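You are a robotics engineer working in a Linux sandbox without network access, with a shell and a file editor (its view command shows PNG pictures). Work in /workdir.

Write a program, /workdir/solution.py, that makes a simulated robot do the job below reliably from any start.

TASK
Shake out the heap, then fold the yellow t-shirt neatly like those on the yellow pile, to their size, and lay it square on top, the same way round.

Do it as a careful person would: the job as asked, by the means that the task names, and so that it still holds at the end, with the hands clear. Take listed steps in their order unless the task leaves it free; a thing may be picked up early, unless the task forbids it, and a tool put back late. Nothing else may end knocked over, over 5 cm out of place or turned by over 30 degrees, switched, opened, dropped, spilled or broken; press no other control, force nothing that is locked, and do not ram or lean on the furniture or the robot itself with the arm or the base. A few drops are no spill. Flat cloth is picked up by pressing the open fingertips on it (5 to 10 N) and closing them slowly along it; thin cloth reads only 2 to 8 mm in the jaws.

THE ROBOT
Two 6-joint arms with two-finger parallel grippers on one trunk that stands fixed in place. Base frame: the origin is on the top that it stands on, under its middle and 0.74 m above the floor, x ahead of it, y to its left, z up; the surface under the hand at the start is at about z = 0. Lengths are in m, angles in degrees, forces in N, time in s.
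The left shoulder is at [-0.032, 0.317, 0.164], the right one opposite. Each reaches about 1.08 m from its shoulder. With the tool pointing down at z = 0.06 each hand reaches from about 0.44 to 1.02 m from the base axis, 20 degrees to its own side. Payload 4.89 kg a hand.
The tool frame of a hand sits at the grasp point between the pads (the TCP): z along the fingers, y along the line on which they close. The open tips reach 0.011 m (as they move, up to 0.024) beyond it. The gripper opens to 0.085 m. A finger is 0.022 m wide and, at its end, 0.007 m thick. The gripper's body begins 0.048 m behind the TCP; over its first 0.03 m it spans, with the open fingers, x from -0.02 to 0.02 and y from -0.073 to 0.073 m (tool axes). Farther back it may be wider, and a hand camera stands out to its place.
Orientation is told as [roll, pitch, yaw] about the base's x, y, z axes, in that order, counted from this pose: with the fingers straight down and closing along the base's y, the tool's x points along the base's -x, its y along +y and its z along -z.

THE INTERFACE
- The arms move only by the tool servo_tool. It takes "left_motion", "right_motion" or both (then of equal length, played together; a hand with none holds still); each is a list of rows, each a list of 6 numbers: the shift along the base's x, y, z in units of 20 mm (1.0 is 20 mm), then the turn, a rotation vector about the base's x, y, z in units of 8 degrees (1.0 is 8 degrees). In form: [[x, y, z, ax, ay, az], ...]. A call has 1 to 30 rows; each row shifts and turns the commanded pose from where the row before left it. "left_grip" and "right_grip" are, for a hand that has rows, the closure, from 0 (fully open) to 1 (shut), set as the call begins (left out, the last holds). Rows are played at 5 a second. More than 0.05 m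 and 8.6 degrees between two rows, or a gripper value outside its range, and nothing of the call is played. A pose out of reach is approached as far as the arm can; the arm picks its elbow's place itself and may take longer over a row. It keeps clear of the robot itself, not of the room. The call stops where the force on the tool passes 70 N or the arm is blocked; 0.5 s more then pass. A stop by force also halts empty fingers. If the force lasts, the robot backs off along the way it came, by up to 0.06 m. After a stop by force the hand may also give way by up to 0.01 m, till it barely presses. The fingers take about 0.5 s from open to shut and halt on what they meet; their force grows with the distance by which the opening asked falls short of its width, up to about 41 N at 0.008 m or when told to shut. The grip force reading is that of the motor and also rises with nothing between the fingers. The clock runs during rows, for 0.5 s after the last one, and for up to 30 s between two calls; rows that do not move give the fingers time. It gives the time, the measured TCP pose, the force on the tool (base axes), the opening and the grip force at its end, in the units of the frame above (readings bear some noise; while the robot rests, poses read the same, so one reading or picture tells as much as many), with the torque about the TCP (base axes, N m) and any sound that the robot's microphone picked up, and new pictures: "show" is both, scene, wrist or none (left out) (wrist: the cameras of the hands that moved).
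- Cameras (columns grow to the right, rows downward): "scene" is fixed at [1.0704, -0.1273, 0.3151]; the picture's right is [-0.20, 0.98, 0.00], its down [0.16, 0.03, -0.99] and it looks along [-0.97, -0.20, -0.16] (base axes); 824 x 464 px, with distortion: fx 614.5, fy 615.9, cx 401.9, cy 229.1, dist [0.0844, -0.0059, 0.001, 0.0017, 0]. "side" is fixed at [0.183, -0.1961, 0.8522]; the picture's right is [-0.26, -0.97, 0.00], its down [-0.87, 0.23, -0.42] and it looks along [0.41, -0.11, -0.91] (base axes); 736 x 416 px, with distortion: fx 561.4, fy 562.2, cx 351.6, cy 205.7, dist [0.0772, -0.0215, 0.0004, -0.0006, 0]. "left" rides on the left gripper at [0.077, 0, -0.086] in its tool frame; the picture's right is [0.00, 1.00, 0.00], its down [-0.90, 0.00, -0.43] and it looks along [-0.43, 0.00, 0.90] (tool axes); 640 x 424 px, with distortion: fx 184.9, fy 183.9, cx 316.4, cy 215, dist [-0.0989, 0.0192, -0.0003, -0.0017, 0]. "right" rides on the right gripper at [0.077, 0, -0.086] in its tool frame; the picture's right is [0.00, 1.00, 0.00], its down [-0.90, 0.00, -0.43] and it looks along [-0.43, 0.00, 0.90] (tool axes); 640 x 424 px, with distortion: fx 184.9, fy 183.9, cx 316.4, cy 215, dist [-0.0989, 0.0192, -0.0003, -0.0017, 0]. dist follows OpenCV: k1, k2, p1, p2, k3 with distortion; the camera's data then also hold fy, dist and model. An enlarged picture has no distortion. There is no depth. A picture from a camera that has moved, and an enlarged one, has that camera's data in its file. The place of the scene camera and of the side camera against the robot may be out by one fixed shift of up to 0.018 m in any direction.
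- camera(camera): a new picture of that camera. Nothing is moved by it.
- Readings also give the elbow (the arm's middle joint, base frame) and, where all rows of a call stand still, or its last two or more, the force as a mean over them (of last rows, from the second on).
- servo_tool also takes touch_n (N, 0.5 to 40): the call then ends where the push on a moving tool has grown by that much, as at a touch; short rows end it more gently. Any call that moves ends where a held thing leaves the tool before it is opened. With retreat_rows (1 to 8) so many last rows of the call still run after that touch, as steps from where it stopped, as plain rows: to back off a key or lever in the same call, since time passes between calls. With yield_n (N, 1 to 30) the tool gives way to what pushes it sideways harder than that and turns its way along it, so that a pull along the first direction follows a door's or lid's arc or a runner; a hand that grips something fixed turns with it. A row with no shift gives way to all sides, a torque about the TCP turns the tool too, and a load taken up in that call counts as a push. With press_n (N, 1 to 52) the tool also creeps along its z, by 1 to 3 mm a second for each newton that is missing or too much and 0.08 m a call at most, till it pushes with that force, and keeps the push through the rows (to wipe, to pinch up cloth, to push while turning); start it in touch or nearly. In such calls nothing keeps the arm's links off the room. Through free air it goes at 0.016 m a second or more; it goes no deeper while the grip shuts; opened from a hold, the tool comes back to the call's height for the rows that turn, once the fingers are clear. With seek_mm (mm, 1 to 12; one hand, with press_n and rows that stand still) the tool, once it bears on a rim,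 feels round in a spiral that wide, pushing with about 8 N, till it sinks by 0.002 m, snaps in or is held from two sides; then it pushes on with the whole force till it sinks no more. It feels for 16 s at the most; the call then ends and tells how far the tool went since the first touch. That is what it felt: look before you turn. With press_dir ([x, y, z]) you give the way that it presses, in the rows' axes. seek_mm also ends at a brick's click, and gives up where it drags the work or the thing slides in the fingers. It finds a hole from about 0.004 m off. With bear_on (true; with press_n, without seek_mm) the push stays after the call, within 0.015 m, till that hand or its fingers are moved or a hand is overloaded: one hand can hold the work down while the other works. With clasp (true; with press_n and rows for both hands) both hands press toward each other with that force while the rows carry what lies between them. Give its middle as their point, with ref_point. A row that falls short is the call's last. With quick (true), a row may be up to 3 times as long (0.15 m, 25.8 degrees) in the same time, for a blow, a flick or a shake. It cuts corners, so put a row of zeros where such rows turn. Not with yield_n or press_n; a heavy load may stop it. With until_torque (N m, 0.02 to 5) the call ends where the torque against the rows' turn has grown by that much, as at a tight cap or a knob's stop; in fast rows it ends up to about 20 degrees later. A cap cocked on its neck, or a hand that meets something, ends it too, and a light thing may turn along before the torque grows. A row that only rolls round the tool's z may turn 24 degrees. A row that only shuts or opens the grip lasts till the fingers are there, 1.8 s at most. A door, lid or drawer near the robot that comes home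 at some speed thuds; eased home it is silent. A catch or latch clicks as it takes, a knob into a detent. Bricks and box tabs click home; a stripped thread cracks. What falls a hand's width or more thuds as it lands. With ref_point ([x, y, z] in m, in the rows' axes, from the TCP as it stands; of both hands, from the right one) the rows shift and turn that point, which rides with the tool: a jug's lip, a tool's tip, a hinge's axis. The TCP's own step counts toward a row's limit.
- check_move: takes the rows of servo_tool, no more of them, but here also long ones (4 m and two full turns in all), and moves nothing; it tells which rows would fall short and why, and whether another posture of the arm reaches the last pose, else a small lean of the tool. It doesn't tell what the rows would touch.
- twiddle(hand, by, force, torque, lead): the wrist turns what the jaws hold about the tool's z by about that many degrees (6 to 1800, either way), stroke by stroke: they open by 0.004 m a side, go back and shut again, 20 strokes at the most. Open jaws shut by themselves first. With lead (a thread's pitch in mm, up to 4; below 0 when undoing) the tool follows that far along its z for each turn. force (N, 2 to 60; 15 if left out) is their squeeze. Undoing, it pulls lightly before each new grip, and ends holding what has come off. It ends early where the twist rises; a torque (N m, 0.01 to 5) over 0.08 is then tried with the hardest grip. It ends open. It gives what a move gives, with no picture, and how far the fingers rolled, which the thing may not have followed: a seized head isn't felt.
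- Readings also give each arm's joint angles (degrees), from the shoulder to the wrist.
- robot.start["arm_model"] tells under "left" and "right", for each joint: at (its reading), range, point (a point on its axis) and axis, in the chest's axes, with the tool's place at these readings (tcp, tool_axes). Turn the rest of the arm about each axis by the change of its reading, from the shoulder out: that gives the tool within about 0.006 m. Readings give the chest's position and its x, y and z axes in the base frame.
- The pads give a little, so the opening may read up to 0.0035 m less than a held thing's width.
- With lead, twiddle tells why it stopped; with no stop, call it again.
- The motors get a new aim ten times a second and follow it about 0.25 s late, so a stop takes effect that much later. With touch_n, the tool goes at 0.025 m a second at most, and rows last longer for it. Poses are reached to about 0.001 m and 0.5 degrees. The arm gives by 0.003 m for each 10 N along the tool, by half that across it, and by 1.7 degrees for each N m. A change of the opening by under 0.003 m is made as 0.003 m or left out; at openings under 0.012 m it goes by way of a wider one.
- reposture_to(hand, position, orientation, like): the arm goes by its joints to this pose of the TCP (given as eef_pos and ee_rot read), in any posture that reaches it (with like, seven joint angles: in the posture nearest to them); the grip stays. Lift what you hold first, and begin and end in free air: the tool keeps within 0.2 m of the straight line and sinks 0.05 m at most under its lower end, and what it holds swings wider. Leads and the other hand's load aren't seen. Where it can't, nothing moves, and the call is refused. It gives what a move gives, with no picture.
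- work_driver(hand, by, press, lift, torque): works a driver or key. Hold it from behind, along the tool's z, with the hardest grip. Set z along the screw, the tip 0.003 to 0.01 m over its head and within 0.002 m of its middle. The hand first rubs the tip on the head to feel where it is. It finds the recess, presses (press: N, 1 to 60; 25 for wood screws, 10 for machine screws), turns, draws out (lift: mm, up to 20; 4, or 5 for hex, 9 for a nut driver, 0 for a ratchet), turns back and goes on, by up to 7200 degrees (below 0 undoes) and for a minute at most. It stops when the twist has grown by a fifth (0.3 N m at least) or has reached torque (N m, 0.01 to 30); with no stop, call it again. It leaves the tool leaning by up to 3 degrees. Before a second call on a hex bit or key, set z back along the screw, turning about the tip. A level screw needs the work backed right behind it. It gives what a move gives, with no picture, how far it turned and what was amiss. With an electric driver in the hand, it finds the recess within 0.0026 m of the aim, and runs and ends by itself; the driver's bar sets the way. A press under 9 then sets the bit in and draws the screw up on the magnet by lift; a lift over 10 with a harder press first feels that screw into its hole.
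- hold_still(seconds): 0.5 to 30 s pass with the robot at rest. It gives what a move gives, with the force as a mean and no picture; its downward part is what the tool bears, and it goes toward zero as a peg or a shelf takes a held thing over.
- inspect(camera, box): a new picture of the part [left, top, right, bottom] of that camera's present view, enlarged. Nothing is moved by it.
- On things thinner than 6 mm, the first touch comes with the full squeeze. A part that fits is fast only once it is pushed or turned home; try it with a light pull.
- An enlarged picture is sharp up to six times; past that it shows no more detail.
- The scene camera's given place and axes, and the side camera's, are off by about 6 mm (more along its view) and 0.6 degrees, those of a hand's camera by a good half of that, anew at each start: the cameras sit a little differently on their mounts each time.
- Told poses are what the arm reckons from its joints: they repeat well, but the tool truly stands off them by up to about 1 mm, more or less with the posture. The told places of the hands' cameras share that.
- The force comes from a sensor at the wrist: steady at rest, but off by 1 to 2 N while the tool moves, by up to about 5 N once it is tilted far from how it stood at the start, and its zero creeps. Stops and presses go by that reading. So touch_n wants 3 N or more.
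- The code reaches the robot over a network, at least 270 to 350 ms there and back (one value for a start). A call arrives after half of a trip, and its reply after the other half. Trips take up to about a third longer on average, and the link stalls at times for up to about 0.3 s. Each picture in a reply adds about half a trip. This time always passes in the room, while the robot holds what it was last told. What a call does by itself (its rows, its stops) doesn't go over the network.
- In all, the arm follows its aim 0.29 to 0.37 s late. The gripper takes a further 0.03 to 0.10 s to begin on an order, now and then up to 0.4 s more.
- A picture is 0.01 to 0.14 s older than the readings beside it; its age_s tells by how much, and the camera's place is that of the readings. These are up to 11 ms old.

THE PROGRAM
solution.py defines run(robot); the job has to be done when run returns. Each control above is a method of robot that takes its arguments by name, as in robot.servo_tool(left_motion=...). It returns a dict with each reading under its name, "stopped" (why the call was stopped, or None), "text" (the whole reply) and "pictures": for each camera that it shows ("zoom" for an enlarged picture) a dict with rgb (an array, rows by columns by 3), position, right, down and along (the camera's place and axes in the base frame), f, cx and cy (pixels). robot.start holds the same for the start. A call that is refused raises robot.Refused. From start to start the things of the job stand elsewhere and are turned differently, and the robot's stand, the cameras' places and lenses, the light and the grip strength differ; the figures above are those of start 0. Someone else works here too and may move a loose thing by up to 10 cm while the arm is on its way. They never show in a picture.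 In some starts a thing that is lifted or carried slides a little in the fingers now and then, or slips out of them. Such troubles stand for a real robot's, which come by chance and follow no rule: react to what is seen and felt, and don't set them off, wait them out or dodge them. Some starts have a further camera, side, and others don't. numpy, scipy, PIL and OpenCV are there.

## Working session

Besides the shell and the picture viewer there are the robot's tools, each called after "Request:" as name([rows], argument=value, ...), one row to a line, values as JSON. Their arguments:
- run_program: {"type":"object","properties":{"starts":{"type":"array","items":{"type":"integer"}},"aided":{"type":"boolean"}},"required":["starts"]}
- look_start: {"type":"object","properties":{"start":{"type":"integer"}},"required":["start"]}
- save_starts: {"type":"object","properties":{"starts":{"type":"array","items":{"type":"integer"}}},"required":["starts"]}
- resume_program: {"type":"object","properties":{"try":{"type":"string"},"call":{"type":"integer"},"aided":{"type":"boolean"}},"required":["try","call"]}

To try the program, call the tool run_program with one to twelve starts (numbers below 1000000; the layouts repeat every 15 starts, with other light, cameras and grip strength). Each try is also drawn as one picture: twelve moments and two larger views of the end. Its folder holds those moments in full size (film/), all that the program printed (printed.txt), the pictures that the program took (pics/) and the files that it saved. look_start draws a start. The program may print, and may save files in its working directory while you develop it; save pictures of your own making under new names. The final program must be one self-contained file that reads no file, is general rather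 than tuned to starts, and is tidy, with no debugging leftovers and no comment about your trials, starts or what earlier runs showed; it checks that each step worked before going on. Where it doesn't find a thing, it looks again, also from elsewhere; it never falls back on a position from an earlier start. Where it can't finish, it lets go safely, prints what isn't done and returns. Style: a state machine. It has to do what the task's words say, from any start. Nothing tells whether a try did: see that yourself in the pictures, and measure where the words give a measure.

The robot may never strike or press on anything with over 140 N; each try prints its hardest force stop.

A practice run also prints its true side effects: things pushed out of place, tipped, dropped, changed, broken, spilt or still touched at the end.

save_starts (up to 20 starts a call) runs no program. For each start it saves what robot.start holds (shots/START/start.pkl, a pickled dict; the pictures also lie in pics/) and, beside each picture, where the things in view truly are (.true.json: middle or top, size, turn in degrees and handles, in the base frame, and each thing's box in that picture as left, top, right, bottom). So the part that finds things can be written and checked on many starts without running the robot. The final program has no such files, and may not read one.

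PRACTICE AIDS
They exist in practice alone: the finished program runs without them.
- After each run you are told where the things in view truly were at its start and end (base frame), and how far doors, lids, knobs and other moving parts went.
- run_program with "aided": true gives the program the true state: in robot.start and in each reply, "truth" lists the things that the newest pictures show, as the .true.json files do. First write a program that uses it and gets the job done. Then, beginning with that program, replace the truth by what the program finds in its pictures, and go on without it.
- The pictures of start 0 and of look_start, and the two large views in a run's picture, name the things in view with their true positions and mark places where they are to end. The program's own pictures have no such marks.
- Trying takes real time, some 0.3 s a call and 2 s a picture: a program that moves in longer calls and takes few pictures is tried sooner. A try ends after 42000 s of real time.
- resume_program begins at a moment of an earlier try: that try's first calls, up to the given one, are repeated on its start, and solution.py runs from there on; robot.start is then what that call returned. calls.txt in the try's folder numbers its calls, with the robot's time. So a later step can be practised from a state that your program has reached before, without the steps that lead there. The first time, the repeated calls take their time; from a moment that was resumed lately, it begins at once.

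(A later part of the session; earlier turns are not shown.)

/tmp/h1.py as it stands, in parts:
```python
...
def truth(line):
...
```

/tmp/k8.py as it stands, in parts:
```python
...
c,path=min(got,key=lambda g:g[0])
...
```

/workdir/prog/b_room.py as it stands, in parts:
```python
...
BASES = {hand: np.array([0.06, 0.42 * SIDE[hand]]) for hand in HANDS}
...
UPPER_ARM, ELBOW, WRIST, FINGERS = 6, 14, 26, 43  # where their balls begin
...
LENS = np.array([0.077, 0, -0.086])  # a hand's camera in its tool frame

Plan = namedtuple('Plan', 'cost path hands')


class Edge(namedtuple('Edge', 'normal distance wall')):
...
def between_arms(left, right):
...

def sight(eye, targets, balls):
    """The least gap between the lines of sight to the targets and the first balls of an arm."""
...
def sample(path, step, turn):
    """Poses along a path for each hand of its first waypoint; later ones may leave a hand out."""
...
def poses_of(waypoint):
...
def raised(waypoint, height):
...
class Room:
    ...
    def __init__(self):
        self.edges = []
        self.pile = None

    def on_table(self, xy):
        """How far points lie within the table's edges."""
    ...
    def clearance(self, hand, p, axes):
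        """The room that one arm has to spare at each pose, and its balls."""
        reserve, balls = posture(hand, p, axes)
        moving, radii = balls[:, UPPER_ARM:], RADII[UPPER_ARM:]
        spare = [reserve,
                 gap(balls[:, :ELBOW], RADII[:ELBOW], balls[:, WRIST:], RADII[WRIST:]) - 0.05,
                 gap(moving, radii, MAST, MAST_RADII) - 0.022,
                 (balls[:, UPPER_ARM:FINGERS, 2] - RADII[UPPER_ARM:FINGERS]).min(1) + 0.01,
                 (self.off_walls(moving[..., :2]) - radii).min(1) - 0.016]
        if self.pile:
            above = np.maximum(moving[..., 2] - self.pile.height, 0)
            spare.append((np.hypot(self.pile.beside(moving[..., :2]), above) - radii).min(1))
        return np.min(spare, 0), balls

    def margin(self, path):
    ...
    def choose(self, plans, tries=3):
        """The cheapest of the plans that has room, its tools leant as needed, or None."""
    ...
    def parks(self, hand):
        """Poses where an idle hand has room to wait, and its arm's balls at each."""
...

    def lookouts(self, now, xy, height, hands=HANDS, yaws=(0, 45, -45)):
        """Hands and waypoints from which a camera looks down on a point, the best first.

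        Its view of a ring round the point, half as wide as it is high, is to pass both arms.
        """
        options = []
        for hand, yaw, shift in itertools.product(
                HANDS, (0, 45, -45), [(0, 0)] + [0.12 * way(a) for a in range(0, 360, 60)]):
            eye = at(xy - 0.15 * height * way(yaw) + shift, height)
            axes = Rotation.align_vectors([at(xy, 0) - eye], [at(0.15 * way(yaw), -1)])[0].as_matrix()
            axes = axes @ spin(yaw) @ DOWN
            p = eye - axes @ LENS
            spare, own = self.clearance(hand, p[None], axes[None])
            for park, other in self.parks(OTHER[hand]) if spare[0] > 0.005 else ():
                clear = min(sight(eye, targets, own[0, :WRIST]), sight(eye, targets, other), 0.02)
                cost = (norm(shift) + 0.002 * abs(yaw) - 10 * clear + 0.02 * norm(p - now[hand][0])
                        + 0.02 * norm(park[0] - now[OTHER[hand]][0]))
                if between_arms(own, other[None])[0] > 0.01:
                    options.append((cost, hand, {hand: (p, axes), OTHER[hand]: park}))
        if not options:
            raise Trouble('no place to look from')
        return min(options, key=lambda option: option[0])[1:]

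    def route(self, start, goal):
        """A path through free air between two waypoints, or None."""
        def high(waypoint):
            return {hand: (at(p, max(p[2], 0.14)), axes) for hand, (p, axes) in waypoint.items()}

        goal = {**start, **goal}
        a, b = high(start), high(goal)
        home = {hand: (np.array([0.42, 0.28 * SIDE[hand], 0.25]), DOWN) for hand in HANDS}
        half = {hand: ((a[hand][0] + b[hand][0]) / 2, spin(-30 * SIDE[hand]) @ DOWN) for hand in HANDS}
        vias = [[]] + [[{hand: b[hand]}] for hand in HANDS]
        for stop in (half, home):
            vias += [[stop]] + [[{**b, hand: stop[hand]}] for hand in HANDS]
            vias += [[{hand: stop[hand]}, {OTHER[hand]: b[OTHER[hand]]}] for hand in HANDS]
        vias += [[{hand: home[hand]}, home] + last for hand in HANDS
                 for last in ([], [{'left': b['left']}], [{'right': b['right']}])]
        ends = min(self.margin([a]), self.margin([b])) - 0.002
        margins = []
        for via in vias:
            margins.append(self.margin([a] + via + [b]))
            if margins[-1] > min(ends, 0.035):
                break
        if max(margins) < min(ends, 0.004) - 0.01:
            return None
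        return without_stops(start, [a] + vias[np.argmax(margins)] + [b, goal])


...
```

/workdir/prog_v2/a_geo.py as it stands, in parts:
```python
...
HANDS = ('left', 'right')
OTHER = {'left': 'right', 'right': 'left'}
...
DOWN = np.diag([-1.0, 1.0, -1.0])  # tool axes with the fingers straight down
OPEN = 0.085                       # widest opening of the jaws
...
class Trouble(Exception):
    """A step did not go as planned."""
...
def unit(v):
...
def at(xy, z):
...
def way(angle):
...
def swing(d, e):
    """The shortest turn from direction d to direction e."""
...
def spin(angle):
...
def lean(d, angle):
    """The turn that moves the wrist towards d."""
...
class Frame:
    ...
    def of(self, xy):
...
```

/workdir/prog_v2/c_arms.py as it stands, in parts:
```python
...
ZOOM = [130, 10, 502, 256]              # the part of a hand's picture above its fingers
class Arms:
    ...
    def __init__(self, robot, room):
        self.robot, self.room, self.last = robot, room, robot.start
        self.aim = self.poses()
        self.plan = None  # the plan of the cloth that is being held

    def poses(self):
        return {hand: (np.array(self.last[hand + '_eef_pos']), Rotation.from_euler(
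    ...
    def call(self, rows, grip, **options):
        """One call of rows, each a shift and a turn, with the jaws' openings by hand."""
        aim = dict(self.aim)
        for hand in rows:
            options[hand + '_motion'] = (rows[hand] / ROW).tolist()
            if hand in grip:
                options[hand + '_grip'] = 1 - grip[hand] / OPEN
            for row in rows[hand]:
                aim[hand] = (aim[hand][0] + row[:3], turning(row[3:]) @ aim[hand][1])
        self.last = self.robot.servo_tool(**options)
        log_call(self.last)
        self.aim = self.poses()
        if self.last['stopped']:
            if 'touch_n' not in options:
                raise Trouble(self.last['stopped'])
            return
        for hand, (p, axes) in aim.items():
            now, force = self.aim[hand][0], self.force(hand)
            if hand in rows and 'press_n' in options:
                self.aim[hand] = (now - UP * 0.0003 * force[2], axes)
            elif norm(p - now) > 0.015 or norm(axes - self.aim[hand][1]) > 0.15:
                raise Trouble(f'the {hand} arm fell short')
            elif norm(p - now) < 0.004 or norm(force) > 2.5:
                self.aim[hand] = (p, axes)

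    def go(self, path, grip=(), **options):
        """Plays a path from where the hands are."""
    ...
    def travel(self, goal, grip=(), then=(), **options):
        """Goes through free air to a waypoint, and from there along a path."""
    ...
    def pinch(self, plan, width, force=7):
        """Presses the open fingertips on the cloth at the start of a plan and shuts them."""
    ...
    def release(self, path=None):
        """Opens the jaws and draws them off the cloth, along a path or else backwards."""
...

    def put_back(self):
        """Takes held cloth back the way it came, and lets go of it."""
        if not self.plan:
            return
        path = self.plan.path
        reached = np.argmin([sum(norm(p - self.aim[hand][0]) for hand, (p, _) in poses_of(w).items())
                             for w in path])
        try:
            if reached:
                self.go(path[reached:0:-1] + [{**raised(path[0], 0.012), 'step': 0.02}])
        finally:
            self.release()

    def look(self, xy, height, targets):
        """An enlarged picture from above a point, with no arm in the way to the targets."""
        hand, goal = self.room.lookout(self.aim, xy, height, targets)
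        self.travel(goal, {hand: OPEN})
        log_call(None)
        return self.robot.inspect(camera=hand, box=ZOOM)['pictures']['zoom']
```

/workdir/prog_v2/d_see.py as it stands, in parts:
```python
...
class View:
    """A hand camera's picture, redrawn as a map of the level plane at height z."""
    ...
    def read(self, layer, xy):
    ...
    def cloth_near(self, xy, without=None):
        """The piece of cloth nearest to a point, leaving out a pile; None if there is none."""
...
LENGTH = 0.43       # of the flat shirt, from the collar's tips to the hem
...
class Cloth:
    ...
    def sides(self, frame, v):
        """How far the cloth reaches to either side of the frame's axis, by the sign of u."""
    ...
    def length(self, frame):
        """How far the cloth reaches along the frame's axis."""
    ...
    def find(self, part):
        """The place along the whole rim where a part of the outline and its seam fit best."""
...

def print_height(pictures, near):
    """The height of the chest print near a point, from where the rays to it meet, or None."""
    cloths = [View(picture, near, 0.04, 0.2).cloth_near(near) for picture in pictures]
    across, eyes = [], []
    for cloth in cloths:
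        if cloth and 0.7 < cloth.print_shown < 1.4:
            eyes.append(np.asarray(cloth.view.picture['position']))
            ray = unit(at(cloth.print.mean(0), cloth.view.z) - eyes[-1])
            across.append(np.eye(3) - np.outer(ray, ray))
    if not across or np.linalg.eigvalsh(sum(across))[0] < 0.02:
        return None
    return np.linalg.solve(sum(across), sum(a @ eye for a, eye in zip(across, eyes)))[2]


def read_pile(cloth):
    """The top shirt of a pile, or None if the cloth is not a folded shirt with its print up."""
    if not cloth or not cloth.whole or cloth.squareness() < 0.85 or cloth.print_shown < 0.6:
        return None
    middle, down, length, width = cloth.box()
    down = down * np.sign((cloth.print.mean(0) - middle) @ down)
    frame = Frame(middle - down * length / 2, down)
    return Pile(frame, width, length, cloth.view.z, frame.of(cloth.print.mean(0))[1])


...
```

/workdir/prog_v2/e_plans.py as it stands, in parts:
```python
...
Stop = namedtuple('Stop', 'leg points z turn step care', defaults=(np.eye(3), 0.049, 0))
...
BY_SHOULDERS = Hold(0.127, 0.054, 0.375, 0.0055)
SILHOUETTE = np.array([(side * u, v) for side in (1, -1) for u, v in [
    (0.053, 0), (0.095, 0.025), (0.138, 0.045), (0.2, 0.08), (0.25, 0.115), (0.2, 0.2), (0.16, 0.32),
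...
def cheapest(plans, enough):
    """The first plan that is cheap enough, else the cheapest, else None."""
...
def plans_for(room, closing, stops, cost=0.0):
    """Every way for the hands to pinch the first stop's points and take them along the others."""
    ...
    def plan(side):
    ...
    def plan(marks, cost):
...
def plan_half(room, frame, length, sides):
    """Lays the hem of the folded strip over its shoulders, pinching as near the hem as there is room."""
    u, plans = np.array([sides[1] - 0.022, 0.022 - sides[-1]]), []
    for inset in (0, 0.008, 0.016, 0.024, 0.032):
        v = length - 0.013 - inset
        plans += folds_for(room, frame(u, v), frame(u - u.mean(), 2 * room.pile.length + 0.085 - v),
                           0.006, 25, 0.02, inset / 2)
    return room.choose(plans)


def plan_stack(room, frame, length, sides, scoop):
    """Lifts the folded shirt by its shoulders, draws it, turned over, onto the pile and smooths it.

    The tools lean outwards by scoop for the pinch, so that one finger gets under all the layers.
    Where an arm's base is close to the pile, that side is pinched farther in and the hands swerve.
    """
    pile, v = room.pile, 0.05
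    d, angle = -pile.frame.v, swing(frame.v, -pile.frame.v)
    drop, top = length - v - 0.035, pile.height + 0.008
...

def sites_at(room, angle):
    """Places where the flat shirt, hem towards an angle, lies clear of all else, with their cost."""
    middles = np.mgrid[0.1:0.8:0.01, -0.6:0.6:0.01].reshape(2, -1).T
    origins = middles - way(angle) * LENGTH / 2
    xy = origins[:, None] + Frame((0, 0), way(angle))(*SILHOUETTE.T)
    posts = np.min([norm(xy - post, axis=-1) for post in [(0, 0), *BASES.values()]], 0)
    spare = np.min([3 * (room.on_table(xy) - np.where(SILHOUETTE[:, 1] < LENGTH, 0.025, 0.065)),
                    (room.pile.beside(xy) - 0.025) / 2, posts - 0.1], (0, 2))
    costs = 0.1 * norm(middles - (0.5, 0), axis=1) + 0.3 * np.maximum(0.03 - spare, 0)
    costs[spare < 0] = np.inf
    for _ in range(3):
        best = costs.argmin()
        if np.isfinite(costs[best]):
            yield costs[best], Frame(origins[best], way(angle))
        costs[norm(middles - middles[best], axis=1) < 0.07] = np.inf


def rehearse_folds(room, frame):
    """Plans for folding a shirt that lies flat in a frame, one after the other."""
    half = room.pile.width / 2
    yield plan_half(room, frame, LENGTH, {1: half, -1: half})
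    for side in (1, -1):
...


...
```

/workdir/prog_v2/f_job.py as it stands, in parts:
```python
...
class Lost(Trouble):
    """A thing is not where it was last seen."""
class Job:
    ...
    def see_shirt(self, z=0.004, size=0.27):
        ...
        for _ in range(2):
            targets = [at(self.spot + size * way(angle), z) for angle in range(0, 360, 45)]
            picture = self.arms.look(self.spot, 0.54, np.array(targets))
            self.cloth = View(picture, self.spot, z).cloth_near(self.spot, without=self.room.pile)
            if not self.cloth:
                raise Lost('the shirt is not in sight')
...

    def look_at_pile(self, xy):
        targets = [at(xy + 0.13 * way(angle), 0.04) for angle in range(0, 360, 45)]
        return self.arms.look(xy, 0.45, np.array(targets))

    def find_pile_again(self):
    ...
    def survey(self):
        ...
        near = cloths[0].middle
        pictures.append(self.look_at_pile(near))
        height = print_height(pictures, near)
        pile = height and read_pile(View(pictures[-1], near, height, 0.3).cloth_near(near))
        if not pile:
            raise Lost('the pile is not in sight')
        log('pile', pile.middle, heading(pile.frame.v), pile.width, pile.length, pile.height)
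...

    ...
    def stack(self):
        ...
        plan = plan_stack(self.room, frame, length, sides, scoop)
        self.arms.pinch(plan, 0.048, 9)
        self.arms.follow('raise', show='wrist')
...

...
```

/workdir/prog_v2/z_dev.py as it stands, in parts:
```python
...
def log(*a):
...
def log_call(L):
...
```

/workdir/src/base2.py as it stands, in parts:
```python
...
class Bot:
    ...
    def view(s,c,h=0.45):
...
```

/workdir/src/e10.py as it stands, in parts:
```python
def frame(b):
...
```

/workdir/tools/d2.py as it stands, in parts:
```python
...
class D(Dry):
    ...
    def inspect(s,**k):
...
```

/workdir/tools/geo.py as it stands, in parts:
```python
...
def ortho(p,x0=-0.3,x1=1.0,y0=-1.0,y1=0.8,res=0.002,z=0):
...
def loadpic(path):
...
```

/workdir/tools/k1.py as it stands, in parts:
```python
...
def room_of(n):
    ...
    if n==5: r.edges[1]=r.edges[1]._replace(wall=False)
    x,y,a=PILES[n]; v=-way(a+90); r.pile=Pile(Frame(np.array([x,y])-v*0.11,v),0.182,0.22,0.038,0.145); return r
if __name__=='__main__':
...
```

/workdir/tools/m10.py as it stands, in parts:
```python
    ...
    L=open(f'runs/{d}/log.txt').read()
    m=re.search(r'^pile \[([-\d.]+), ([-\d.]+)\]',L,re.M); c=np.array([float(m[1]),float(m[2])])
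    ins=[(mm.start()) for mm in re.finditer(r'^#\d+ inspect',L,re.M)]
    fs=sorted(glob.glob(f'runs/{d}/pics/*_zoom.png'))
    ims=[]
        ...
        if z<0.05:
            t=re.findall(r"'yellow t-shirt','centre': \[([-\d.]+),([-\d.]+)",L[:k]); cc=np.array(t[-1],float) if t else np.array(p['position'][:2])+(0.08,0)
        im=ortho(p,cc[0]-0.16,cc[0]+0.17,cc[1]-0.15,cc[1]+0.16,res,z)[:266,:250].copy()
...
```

View /workdir/runs/024_start174/film.png

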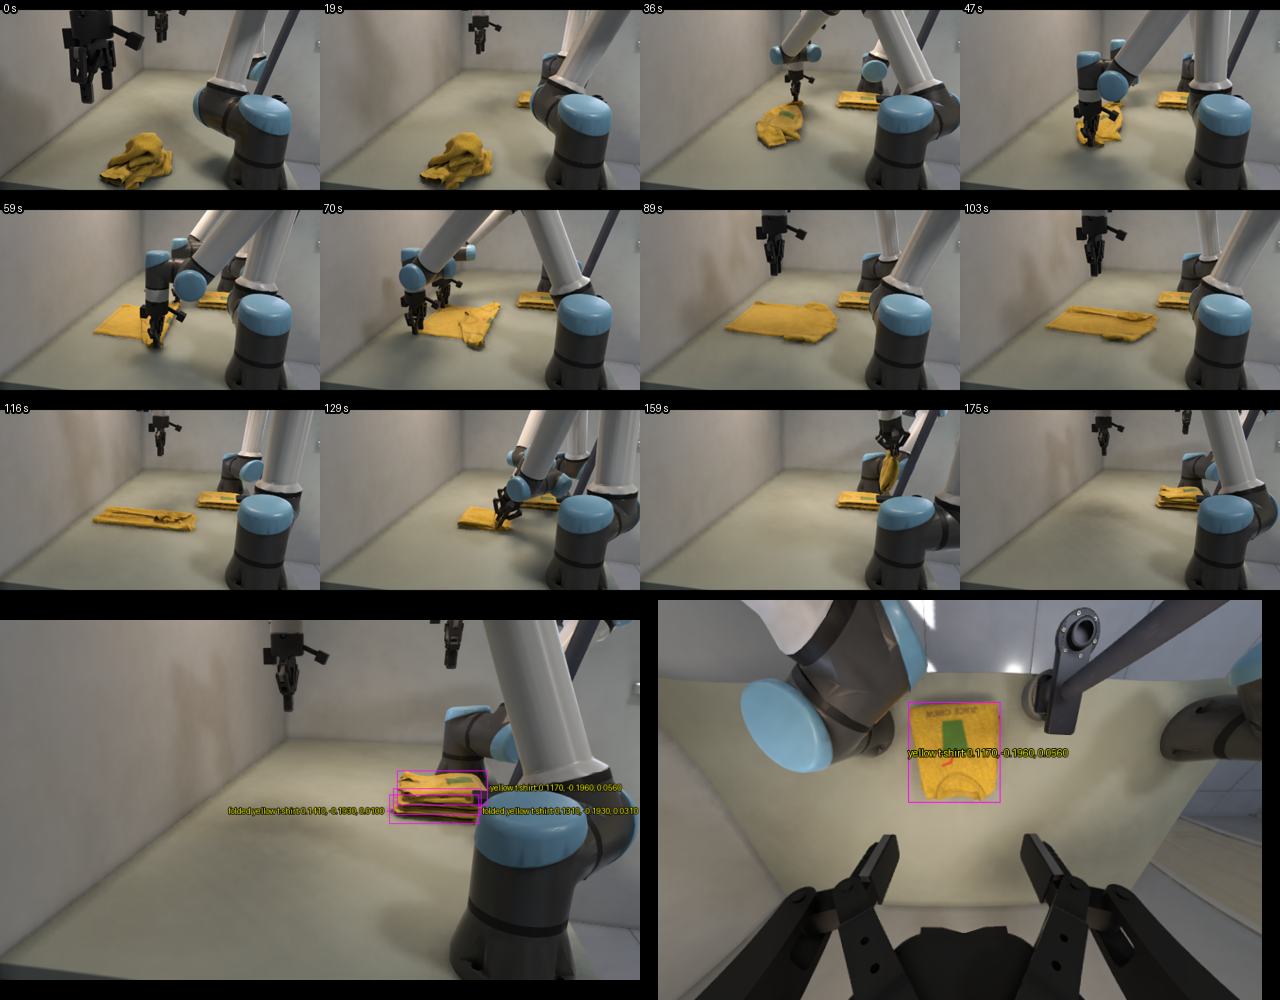

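```bash
cd /workdir; python - <<'E'
s=open('prog/b_room.py').read()
a=s.index("    def lookouts("); b=s.index("    def route(")
s=s[:a]+'''    def lookouts(self, now, xy, height, size, hands=HANDS, yaws=(0, 45, -45)):
        """Waypoints from which a hand's camera sees a ring round a point past both arms, best first."""
        ring = np.array([at(xy + size * way(angle), 0.02) for angle in range(0, 360, 45)])
        options = []
        for hand, yaw, shift in itertools.product(
                hands, yaws, [(0, 0)] + [0.12 * way(angle) for angle in range(0, 360, 60)]):
            eye = at(xy - 0.15 * height * way(yaw) + shift, height)
            axes = Rotation.align_vectors([at(xy, 0) - eye], [at(0.15 * way(yaw), -1)])[0].as_matrix()
            axes = axes @ spin(yaw) @ DOWN
            p = eye - axes @ LENS
            spare, own = self.clearance(hand, p[None], axes[None])
            for park, other in self.parks(OTHER[hand]) if spare[0] > 0.005 else ():
                clear = min(sight(eye, ring, own[0, :WRIST]), sight(eye, ring, other), 0.02)
                cost = (norm(shift) + 0.002 * abs(yaw) - 10 * clear + 0.02 * norm(p - now[hand][0])
                        + 0.02 * norm(park[0] - now[OTHER[hand]][0]))
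                if between_arms(own, other[None])[0] > 0.01:
                    options.append(Lookout(cost, clear > 0, hand, {hand: (p, axes), OTHER[hand]: park}))
        return sorted(options, key=lambda option: option.cost)

'''+s[b:]
s=s.replace("Plan = namedtuple('Plan', 'cost path hands')\n","Plan = namedtuple('Plan', 'cost path hands')\nLookout = namedtuple('Lookout', 'cost clear hand waypoint')\n")
s=s.replace("""        self.edges = []
        self.pile = None
""","""        self.edges = []
        self.pile = None
        self.caution = 0.0  # more room to keep, once an arm has fallen short
""")
s=s.replace("        return np.min(spare, 0), balls\n","        return np.min(spare, 0) - self.caution, balls\n")
open('prog/b_room.py','w').write(s)

s=open('prog/c_arms.py').read()
a=s.index("    def put_back(")
s=s[:a]+'''    def put_back(self):
        """Takes held cloth back the way it came, and lets go of it."""
        if not self.plan:
            return
        poses = sample([poses_of(waypoint) for waypoint in self.plan.path], 0.04, 8)
        reached = sum(norm(p - self.aim[hand][0], axis=1) for hand, (p, _) in poses.items()).argmin()
        back = [{hand: (p[i], axes[i]) for hand, (p, axes) in poses.items()}
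                for i in range(reached - 1, 0, -1)]
        try:
            if reached:
                self.go(back + [{**raised(self.plan.path[0], 0.012), 'step': 0.02}])
        finally:
            self.release()

    def look_from(self, lookout):
        """An enlarged picture, its camera's place put right."""
        self.travel(lookout.waypoint, {lookout.hand: OPEN})
        log_call(None)
        picture = self.robot.inspect(camera=lookout.hand, box=ZOOM)['pictures']['zoom']
        offset = self.offsets[lookout.hand] @ [picture['right'], picture['down']]
        return {**picture, 'position': picture['position'] + offset}

    def look(self, xy, height, size):
        """A picture from above a point, with no arm in the way."""
        lookouts = self.room.lookouts(self.aim, xy, height, size)
        if not lookouts:
            raise Trouble('no place to look from')
        return self.look_from(lookouts[0])

    def look_round(self, xy, height, size):
        """Pictures of a point by each hand, turned two ways and from two places each."""
        for hand, yaw in itertools.product(HANDS, (45, -45)):
            lookouts = [lookout for lookout in self.room.lookouts(self.aim, xy, height, size, [hand], [yaw])
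                        if lookout.clear]
            for lookout in max(itertools.combinations(lookouts, 2), default=lookouts, key=lambda pair: (
                    norm(pair[0].waypoint[hand][0] - pair[1].waypoint[hand][0]) - pair[1].cost / 2)):
                yield hand, self.look_from(lookout)
'''
s=s.replace("""        self.plan = None  # the plan of the cloth that is being held
""","""        self.plan = None  # the plan of the cloth that is being held
        self.offsets = {hand: np.zeros(2) for hand in HANDS}  # of the cameras, to the right and down
""")
s=s.replace("""                raise Trouble(f'the {hand} arm fell short')""","""                self.room.caution = min(self.room.caution + 0.003, 0.006)
                raise Trouble(f'the {hand} arm fell short')""")
open('prog/c_arms.py','w').write(s)

s=open('prog/d_see.py').read()
a=s.index("def print_height("); b=s.index("def read_pile(")
s=s[:a]+'''def locate_print(sights, near):
    """The height of the chest print near a point and the offsets of the hands' cameras that make
    the rays to it meet, or None."""
    rows, sums = [0.05 * np.eye(7)[3:]], [np.zeros(4)]
    for hand, picture in sights:
        cloth = View(picture, near, 0.04, 0.2).cloth_near(near)
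        if cloth and 0.7 < cloth.print_shown < 1.4:
            ray = unit(at(cloth.print.mean(0), cloth.view.z) - picture['position'])
            across = np.eye(3) - np.outer(ray, ray)
            slack = -np.array([picture['right'], picture['down']]).T
            rows.append(across @ np.hstack([np.eye(3)] + [slack * (hand == other) for other in HANDS]))
            sums.append(across @ picture['position'])
    rows, sums = np.concatenate(rows), np.concatenate(sums)
    found = np.linalg.lstsq(rows, sums, rcond=None)[0]
    log('print', found, len(sums), abs(rows @ found - sums).max())
    if len(sums) < 13 or abs(rows @ found - sums).max() > 0.004:
        return None
    return found[2], dict(zip(HANDS, found[3:].reshape(2, 2)))


'''+s[b:]
open('prog/d_see.py','w').write(s)

s=open('prog/f_job.py').read()
s=s.replace("""            targets = [at(self.spot + size * way(angle), z) for angle in range(0, 360, 45)]
            picture = self.arms.look(self.spot, 0.54, np.array(targets))
""","""            picture = self.arms.look(self.spot, 0.54, size)
""")
s=s.replace("""        targets = [at(xy + 0.13 * way(angle), 0.04) for angle in range(0, 360, 45)]
        return self.arms.look(xy, 0.45, np.array(targets))
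""","""        return self.arms.look(xy, 0.45, 0.13)
""")
s=s.replace("""        pictures.append(self.look_at_pile(near))
        height = print_height(pictures, near)
        pile = height and read_pile(View(pictures[-1], near, height, 0.3).cloth_near(near))
        if not pile:
""","""        found = locate_print(self.arms.look_round(near, 0.47, 0.08), near)
        if not found:
            raise Lost('the pile is not in sight')
        height, offsets = found
        self.arms.offsets = {hand: self.arms.offsets[hand] + offsets[hand] for hand in HANDS}
        pile = read_pile(View(self.look_at_pile(near), near, height, 0.3).cloth_near(near))
        if not pile:
""")
open('prog/f_job.py','w').write(s)
E
cat /tmp/d2.py; cat /tmp/k6.py; sed -i 's/return np.minimum(0.805 - span, 0.003 \* spare.min(0)),","return np.r_\[\[0.805-span\],spare\],"/return reserve,","return np.r_[[0.805-span],spare,[1000*(radius-0.145)]],"/; s/MAST_RADII)\[0\] - 0.02:/MAST_RADII)[0] - 0.022:/' /tmp/k4.py; sed -i 's/-0.022$/-0.016/' /tmp/k8.py; grep -n replace /tmp/k4.py
```

```text
import sys,glob,os,time; sys.path.insert(0,'/workdir/tools'); os.chdir('/tmp')
from dry import *
from geo import loadpic
os.system('python /workdir/tools/build.py dev -o /tmp/sol.py'); sys.path.insert(0,'/tmp')
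import sol as S
R='/workdir/runs/'
class D(Dry):
    class Refused(Exception): pass
    def inspect(s,**k):
        o=s.o(); o['pictures']={'zoom':loadpic(s.pics.pop(0))}; return o
    def servo_tool(s,**k):
        o=Dry.servo_tool(s,**k)
        if k.get('show'): o['pictures']={h:loadpic(s.wrist.pop(0)) for h in ('left','right')}
        return o
z=lambda r:sorted(glob.glob(R+f'{r}/pics/*_zoom.png'))
w=lambda r:[f for f in sorted(glob.glob(R+f'{r}/pics/*.png')) if f[-8:] in('left.png','ight.png') and '/000' not in f]
a=z('015_start9'); p=z('016_start24')[0]
r=D([0.3867,0.0498,0.3216],[0.3525,-0.4365,0.3694],[[]]); r.pics=[p]+a[:-1]+[p,a[-1]]; r.wrist=w('016_start24')[:4]+w('015_start9'); r.start=r.o()
t=time.time()
try: S.run(r)
finally: print(time.time()-t,r.t)
import sys; args=sys.argv[1:]; sys.argv=['x']
exec(open('/tmp/k1.py').read().split("if __name__")[0])
r=room_of(0); r.edges[3]=r.edges[3]._replace(wall=False)
half=0.09; marks=[(0.125,0.22,half),(LENGTH-0.02,0.14,half)]
f=lambda p:'  -  ' if not p else f'{p.cost:.3f}'
for a in map(int,args):
  for cost,site in sites_at(r,a):
    t=time.time()
    ps=[plan_half(r,site,LENGTH,{1:half,-1:half}),plan_side(r,site,1,marks),plan_side(r,site,-1,marks),
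        plan_flatten(r,BY_HEM,Frame(site(0,LENGTH-0.05),site.v),False,site),plan_flatten(r,BY_SHOULDERS,Frame(site(0,0.03),site.v),False,site),plan_stack(r,site,r.pile.length+0.025,{1:half,-1:half},10),
        plan_hang(r,np.array([site(0.23,0.22),site(-0.23,0.22)]),[-site.u,site.u],0.32,site(0,0.11),-site.v,site.u,0.01),plan_shake(r,np.array([0.57,-0.42]),way(180),0.003,site)]
    print(a,site.o.round(3),f'{cost:.3f}','half side side hem sh stack spread shake:',*map(f,ps),f'{time.time()-t:.0f}s',flush=True)
4:exec(src[a:b].replace('def posture','def posture2').replace("return reserve,","return np.r_[[0.805-span],spare,[1000*(radius-0.145)]],"))
```

```bash
cd /workdir; cat > /tmp/h2.py <<'E'
import sys,ast,re,numpy as np
np.set_printoptions(precision=3,suppress=True,linewidth=200)
sys.path.insert(0,'/tmp'); from h1 import parse,truth
for d in sys.argv[1:]:
    L=open(f'runs/{d}/log.txt').read().split('\n')
    for e in [i for i,l in enumerate(L) if l.startswith('== CHECK')]:
        P=[ast.literal_eval(l.strip()[6:]) for l in L[:e] if "TRUTH {'name': 'folded" in l]; P0=P[0]; P=P[-1]
        a=np.radians(P['yaw']+90); v=-np.array([np.cos(a),np.sin(a)]); u=np.array([v[1],-v[0]]); c=np.array(P['centre'][:2])
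        F=lambda p:(np.array(p)[...,:2]-c)@np.array([u,v]).T
        t=next((truth(l) for l in L[e:] if truth(l)),None)
        if not t: continue
        C=F(t['corners']); A=np.r_[C,F(t['own_corners']),[F(t['neck'])]]
        b=max(i for i,l in enumerate(L[:e]) if l.startswith('== STACK'))
        print(d[-3:],'u',A[:,0].min().round(3),A[:,0].max().round(3),'v',A[:,1].min().round(3),A[:,1].max().round(3),'size',np.ptp(A,axis=0),'neck',F(t['neck']),'top',t['top_z'],'pile moved',np.round(np.array(P['centre'][:2])-P0['centre'][:2],3),P['yaw']-P0['yaw'])
        print('     corners',C.round(3).tolist(),'own',F(t['own_corners']).round(3).tolist())
        print('     widths',[(c['lw'],c['rw']) for c in map(parse,L[b:e]) if c and c['lw']<0.02])
E
python /tmp/h2.py 024_start{169,170,174,179,171,168,178,166} 021_start{154,159,161,163}
```

```text
169 u -0.092 0.087 v -0.095 0.113 size [0.179 0.209] neck [ 0.011 -0.078] top 0.082 pile moved [0. 0.] 0.0
     corners [[0.08, 0.113], [-0.092, 0.099], [-0.076, -0.095], [0.087, -0.081]] own [[0.041, -0.086], [-0.027, -0.072], [0.036, -0.01], [0.001, -0.01]]
     widths [(0.0047, 0.0059), (0.0043, 0.0043), (0.0043, 0.0043), (0.0043, 0.0039), (0.0, 0.0)]
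170 u -0.085 0.099 v -0.09 0.11 size [0.183 0.201] neck [ 0.021 -0.089] top 0.081 pile moved [0. 0.] 0.0
     corners [[-0.085, 0.098], [-0.082, -0.088], [0.099, -0.083], [0.092, 0.11]] own [[0.034, -0.09], [-0.029, -0.082], [0.015, -0.005], [0.04, -0.0]]
     widths [(0.0086, 0.0074), (0.0074, 0.007), (0.0074, 0.007), (0.007, 0.007), (0.0, 0.0)]
174 u -0.103 0.077 v -0.105 0.119 size [0.18  0.224] neck [ 0.008 -0.092] top 0.079 pile moved [0. 0.] 0.0
     corners [[0.074, 0.119], [-0.103, 0.098], [-0.069, -0.105], [0.077, -0.085]] own [[0.043, -0.084], [-0.018, -0.09], [-0.039, 0.012], [0.05, 0.007]]
     widths [(0.0072, 0.0081), (0.006, 0.0072), (0.006, 0.0072), (0.0057, 0.0069), (0.0, 0.0)]
179 u -0.095 0.103 v -0.112 0.093 size [0.198 0.205] neck [ 0.008 -0.112] top 0.088 pile moved [0. 0.] 0.0
     corners [[0.077, 0.093], [-0.095, 0.088], [-0.074, -0.11], [0.099, -0.099]] own [[-0.091, -0.012], [-0.052, -0.075], [0.031, -0.024], [0.103, -0.002]]
     widths [(0.0068, 0.0064), (0.0056, 0.0064), (0.0056, 0.006), (0.0052, 0.006), (0.0, 0.0)]
171 u -0.1 0.145 v -0.117 0.114 size [0.246 0.231] neck [ 0.01  -0.113] top 0.074 pile moved [0. 0.] 0.0
     corners [[0.087, 0.114], [-0.1, 0.081], [-0.072, -0.117], [0.145, -0.041]] own [[0.114, -0.064], [-0.017, -0.096], [0.01, -0.001], [0.016, -0.03]]
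     widths [(0.0069, 0.0069), (0.006, 0.0063), (0.006, 0.006), (0.006, 0.006), (0.0051, 0.0051), (0.0, 0.0)]
168 u -0.099 0.128 v -0.134 0.093 size [0.227 0.227] neck [ 0.004 -0.098] top 0.076 pile moved [0. 0.] 0.0
     corners [[0.074, 0.093], [-0.099, 0.055], [-0.05, -0.133], [0.128, -0.081]] own [[0.084, -0.121], [0.015, -0.134], [0.016, 0.012], [0.104, 0.004]]
     widths [(0.0052, 0.0064), (0.0048, 0.006), (0.0048, 0.006), (0.0044, 0.0056), (0.0, 0.0)]
178 u -0.111 0.086 v -0.112 0.1 size [0.197 0.212] neck [ 0.011 -0.107] top 0.092 pile moved [0. 0.] 0.0
     corners [[-0.111, 0.1], [-0.081, -0.112], [0.086, -0.096], [0.053, 0.086]] own [[-0.104, 0.025], [-0.047, -0.076], [-0.013, 0.009], [0.059, 0.027]]
     widths [(0.007, 0.0077), (0.007, 0.007), (0.0067, 0.007), (0.0067, 0.0067), (0.0, 0.0)]
166 u -0.079 0.183 v -0.169 0.033 size [0.262 0.202] neck [ 0.006 -0.134] top 0.084 pile moved [0.004 0.   ] -1.0
     corners [[-0.053, 0.033], [-0.079, -0.119], [0.074, -0.169], [0.183, -0.043]] own [[0.152, -0.094], [0.078, -0.131], [-0.032, -0.019], [0.113, -0.058]]
     widths [(0.0059, 0.0073), (0.0053, 0.0063), (0.0049, 0.0063), (0.0049, 0.0059), (0.0, 0.0)]
154 u -0.099 0.087 v -0.121 0.078 size [0.186 0.2  ] neck [ 0.006 -0.1  ] top 0.083 pile moved [0. 0.] 0.0
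     corners [[0.082, 0.071], [-0.099, 0.078], [-0.072, -0.121], [0.087, -0.086]] own [[0.053, -0.077], [-0.026, -0.115], [-0.055, -0.033], [-0.014, -0.014]]
     widths [(0.0079, 0.0108), (0.0067, 0.01), (0.0067, 0.01), (0.006, 0.0096)]
159 u -0.089 0.084 v -0.126 0.078 size [0.173 0.205] neck [-0.011 -0.102] top 0.087 pile moved [0. 0.] 0.0
     corners [[-0.089, 0.078], [-0.078, -0.126], [0.084, -0.109], [0.078, 0.066]] own [[0.008, -0.105], [-0.044, -0.124], [0.013, -0.029], [0.056, -0.019]]
     widths [(0.0096, 0.008), (0.0083, 0.007), (0.0083, 0.007), (0.008, 0.0067)]
161 u -0.091 0.1 v -0.123 0.094 size [0.191 0.217] neck [ 0.005 -0.089] top 0.079 pile moved [0. 0.] 0.0
     corners [[0.086, 0.094], [-0.091, 0.085], [-0.076, -0.123], [0.1, -0.111]] own [[0.04, -0.115], [-0.034, -0.118], [-0.009, -0.004], [-0.034, 0.004]]
     widths [(0.008, 0.0056), (0.0068, 0.0053), (0.0068, 0.0053), (0.0065, 0.0053)]
163 u -0.098 0.097 v -0.13 0.068 size [0.194 0.197] neck [-0.006 -0.09 ] top 0.088 pile moved [0. 0.] 0.0
     corners [[-0.098, 0.057], [-0.075, -0.13], [0.097, -0.116], [0.079, 0.068]] own [[0.045, -0.122], [-0.025, -0.117], [-0.059, -0.016], [0.033, -0.019]]
     widths [(0.0087, 0.0103), (0.008, 0.0087), (0.008, 0.0087), (0.0071, 0.0087)]
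```

```bash
cd /workdir; python - <<'E'
import sys,glob,re;sys.path.insert(0,'tools')
from geo import *
rows=[]
for d in ('024_start169','024_start170','024_start174'):
    L=open(f'runs/{d}/log.txt').read()
    m=re.search(r'^pile \[([-\d.]+), ([-\d.]+)\]',L,re.M); c=np.array([float(m[1]),float(m[2])])
    fs=sorted(glob.glob(f'runs/{d}/pics/*_zoom.png'))
    t=re.findall(r"'yellow t-shirt','centre': \[([-\d.]+),([-\d.]+)",L[:L.find('   packet')]); cc=np.array(t[-1],float)
    ims=[]
    for f,z,k in ((fs[-3],0.012,cc),(fs[-2],0.038,c),(fs[-1],0.06,c)):
        ims.append(ortho(loadpic(f),k[0]-0.15,k[0]+0.15,k[1]-0.14,k[1]+0.14,0.0008,z)[:370,:345])
    rows.append(np.hstack(ims))
Image.fromarray(np.vstack(rows)).save('/tmp/a.png')
E
```

```text
(no output)
```

View /tmp/a.png

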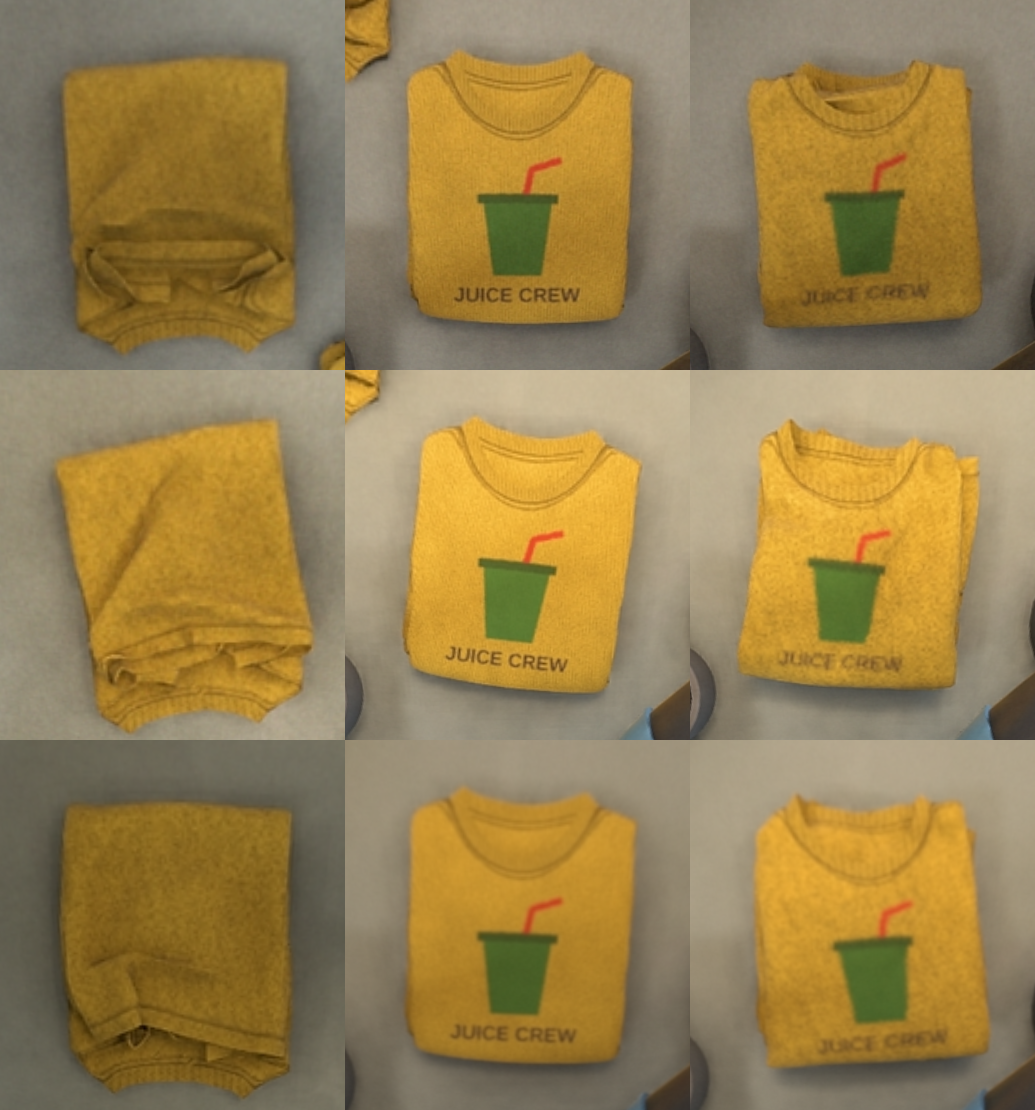

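```bash
cd /workdir; python - <<'E'
s=open('prog/e_plans.py').read()
a=s.index("def plan_stack("); b=s.index("def sites_at(")
s=s[:a]+'''def stack_opening(length):
    """How wide the jaws open to take both the shoulders and the hem of a shirt folded to a length."""
    return np.clip(2 * length - LENGTH + 0.008, 0.05, 0.066)


def plan_stack(room, frame, length, sides, scoop, ways=STACK_WAYS):
    """Lifts the folded shirt by its shoulders, draws it, turned over, onto the pile and smooths it.

    The tools lean outwards by scoop for the pinch, so that one finger gets under all the layers.
    Where an arm's base is close to the pile, that side is pinched farther in and the hands swerve.
    """
    pile, opening = room.pile, stack_opening(length)
    d, angle = -pile.frame.v, swing(frame.v, -pile.frame.v)
    drop, top = length - opening - 0.037, pile.height + 0.008
    shoulders = (pile.length - length) / 2 + opening + 0.004
    away = -np.sign(pile.frame.of(min(BASES.values(), key=pile.beside))[0])

    def plan(inset, swerve, slant):
        u = np.array([side * (sides[side] - 0.02 - inset * (side == away)) for side in (1, -1)])

        def taken(name, ahead, z, tilt=0.0, step=0.03):
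            return Stop(name, frame(u, 0.026 + opening / 2 + ahead), z, lean(frame.v, tilt), step)

        def laid(name, back, z, tilt, step=0.03, care=0, aside=0.0):
            return Stop(name, pile.frame(away * aside - u, shoulders + back), top + z,
                        lean(d, min(tilt, slant)) @ spin(angle), step, care)

        first, sweep = max(swerve - 0.02, 0) / 2, opening + (slant - 30) / 1500
        return room.choose(plans_for(room, [frame.v] * 2, [
            taken('pinch', 0, 0.002, -scoop), taken('raise', 0.01, 0.045, step=0.02),
            taken('raise', 0.11, 0.09), taken('carry', drop, drop + 0.055),
            taken('carry', drop, top + drop + 0.08, step=0.049),
            laid('carry', drop + 0.035, drop + 0.06, 15, 0.03, 0, first),
            laid('lay', drop + 0.035, drop, 15, 0.015, 2, first),
            laid('lay', drop - 0.02, drop - 0.045, 15, 0.025, 1, swerve),
            laid('lay', 0.05, 0.05, 30, 0.025, 1, swerve / 2),
            laid('lay', 0, 0.025, 45, 0.012, 3),
            laid('leave', -sweep, 0.022, 45, 0.015), laid('leave', -sweep, 0.07, 45),
            laid('smooth', 0.015, 0.07, 30), laid('smooth', 0.015, 0.016, 30, 0.015),
            laid('smooth', 0.036 - opening, 0.016, 30, 0.006), laid('smooth', 0.036 - opening, 0.07, 30)],
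            inset / 2 + swerve / 4 + (45 - slant) / 1500), 1)

    return cheapest(itertools.starmap(plan, ways), 0.015)


'''+s[b:]
s=s.replace("SILHOUETTE = np","STACK_WAYS = [(0, 0, 45), (0, 0.015, 45), (0.02, 0.02, 45), (0.022, 0.04, 45), (0, 0, 20)]\nSILHOUETTE = np",1)
s=s.replace("for inset in (0, 0.008, 0.016, 0.024, 0.032):","for inset in (0, 0.005, 0.01, 0.02):").replace("0.006, 25, 0.02, inset / 2)","0.006, 25, 0.02, 200 * inset ** 2)")
s=s.replace("yield plan_half(room, frame, LENGTH, {1: half, -1: half})","yield plan_half(room, frame, LENGTH + 0.015, {1: half, -1: half})")
open('prog/e_plans.py','w').write(s)
s=open('prog/f_job.py').read()
s=s.replace("self.arms.pinch(plan, 0.048, 9)","self.arms.pinch(plan, stack_opening(length), 9)")
open('prog/f_job.py','w').write(s)
E
sed -i 's/7:(.009,-.172,-103)/7:(.024,-.176,-103)/; s/v\*0.11,v),0.182,0.22,0.038/v*0.103,v),0.178,0.2145,0.04/' /tmp/k1.py
python - <<'E'
import pickle,numpy as np,math
rooms=pickle.load(open('/tmp/rooms.pkl','rb'))
for k in sorted(rooms): print(k,[(round(math.degrees(math.atan2(e[0][1],e[0][0]))),round(e[1],3),bool(e[2])) for e in rooms[k][0]])
E
grep -h "^edges" runs/024_start*/log.txt; grep -h "   sides" runs/024_start*/log.txt | cut -c1-18 | tr '\n' ' '
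```

```text
15 [(46, np.float64(0.388), False), (136, np.float64(0.72), True), (-135, np.float64(0.416), True), (-44, np.float64(0.788), True)]
16 [(2, np.float64(0.748), True), (92, np.float64(0.472), False), (-178, np.float64(0.02), False), (-88, np.float64(1.0), True)]
17 [(0, np.float64(0.736), True), (90, np.float64(0.496), False), (180, np.float64(0.048), False), (-90, np.float64(0.992), True)]
18 [(0, np.float64(0.744), True), (90, np.float64(0.544), False), (-180, np.float64(0.044), False), (-89, np.float64(0.936), True)]
19 [(0, np.float64(0.728), True), (90, np.float64(0.544), False), (180, np.float64(0.04), False), (-90, np.float64(0.944), True)]
20 [(0, np.float64(0.736), True), (90, np.float64(0.552), True), (180, np.float64(0.044), False), (-90, np.float64(0.96), True)]
21 [(0, np.float64(0.736), True), (90, np.float64(0.536), False), (-180, np.float64(0.044), False), (-89, np.float64(0.96), True)]
22 [(0, np.float64(0.656), True), (90, np.float64(0.552), False), (180, np.float64(0.132), False), (-90, np.float64(0.936), True)]
23 [(0, np.float64(0.736), True), (90, np.float64(0.536), False), (-180, np.float64(0.044), False), (-89, np.float64(0.952), True)]
24 [(0, np.float64(0.728), True), (90, np.float64(0.536), False), (180, np.float64(0.04), False), (-90, np.float64(0.944), True)]
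25 [(0, np.float64(0.736), True), (90, np.float64(0.548), False), (-180, np.float64(0.044), False), (-89, np.float64(0.952), True)]
26 [(0, np.float64(0.736), True), (90, np.float64(0.544), False), (180, np.float64(0.048), False), (-90, np.float64(0.944), True)]
27 [(0, np.float64(0.74), True), (90, np.float64(0.536), False), (180, np.float64(0.044), False), (-90, np.float64(0.96), True)]
28 [(0, np.float64(0.728), True), (90, np.float64(0.536), False), (180, np.float64(0.048), False), (-90, np.float64(0.944), True)]
29 [(0, np.float64(0.728), True), (90, np.float64(0.528), False), (180, np.float64(0.032), False), (-90, np.float64(0.936), True)]
30 [(45, np.float64(0.392), False), (135, np.float64(0.704), True), (-135, np.float64(0.404), True), (-45, np.float64(0.792), True)]
32 [(1, np.float64(0.736), True), (91, np.float64(0.492), False), (-179, np.float64(0.044), False), (-89, np.float64(1.004), True)]
37 [(0, np.float64(0.64), True), (90, np.float64(0.552), False), (180, np.float64(0.152), False), (-90, np.float64(0.968), True)]
45 [(46, np.float64(0.392), False), (136, np.float64(0.72), True), (-135, np.float64(0.412), True), (-44, np.float64(0.792), True)]
47 [(0, np.float64(0.736), True), (90, np.float64(0.488), False), (180, np.float64(0.04), False), (-90, np.float64(1.008), True)]
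52 [(0, np.float64(0.648), True), (90, np.float64(0.552), False), (180, np.float64(0.148), False), (-90, np.float64(0.952), True)]
60 [(46, np.float64(0.392), False), (136, np.float64(0.696), True), (-135, np.float64(0.416), True), (-44, np.float64(0.792), True)]
67 [(0, np.float64(0.648), True), (90, np.float64(0.536), False), (180, np.float64(0.136), False), (-90, np.float64(0.952), True)]
75 [(46, np.float64(0.392), False), (136, np.float64(0.696), True), (-135, np.float64(0.404), True), (-44, np.float64(0.792), False)]
edges [(46, 0.392, False), (136, 0.696, True), (-135, 0.412, True), (-44, 0.796, False)]
edges [(46, 0.392, False), (136, 0.696, True), (-135, 0.412, True), (-44, 0.796, False)]
edges [(46, 0.392, False), (136, 0.696, True), (-135, 0.412, True), (-44, 0.796, False)]
edges [(46, 0.392, False), (136, 0.696, True), (-135, 0.412, True), (-44, 0.796, False)]
edges [(46, 0.392, False), (136, 0.696, True), (-135, 0.412, True), (-44, 0.796, False)]
edges [(0, 0.744, True), (90, 0.48, False), (-180, 0.032, False), (-89, 1.016, True)]
edges [(0, 0.744, True), (90, 0.488, False), (180, 0.04, False), (-90, 1.008, True)]
edges [(0, 0.736, True), (90, 0.544, False), (180, 0.048, False), (-90, 0.928, True)]
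edges [(0, 0.744, True), (90, 0.536, False), (180, 0.04, False), (-90, 0.952, True)]
edges [(0, 0.748, True), (90, 0.536, False), (-180, 0.048, False), (-89, 1.2, True)]
edges [(0, 0.752, True), (90, 0.54, False), (-180, 0.048, False), (-89, 0.968, True)]
edges [(0, 0.648, True), (90, 0.552, False), (180, 0.156, False), (-90, 0.956, True)]
edges [(0, 0.744, True), (90, 0.544, False), (180, 0.048, False), (-90, 0.952, True)]
edges [(0, 0.744, True), (90, 0.544, False), (180, 0.048, False), (-90, 0.944, True)]
edges [(0, 0.744, True), (90, 0.544, False), (180, 0.048, False), (-90, 0.952, True)]
edges [(0, 0.744, True), (90, 0.536, False), (180, 0.04, False), (-90, 0.936, True)]
   sides 0.4327 [(    sides 0.4347 [(    sides 0.436 [(0    sides 0.4313 [(    sides 0.4333 [(    sides 0.438 [(0    sides 0.4293 [(    sides 0.4333 [(    sides 0.433 [(0    sides 0.4383 [(    sides 0.4393 [(    sides 0.437 [(0    sides 0.4323 [(    sides 0.434 [(0    sides 0.4353 [(    sides 0.44 [(0.    sides 0.445 [(0    sides 0.4393 [(    sides 0.445 [(0    sides 0.4453 [(    sides 0.442 [(0    sides 0.4393 [(    sides 0.4407 [(    sides 0.444 [(0    sides 0.4413 [(    sides 0.4367 [(    sides 0.4347 [(    sides 0.4387 [(    sides 0.437 [(0    sides 0.438 [(0    sides 0.43 [(0.    sides 0.4337 [(    sides 0.4353 [( 
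```

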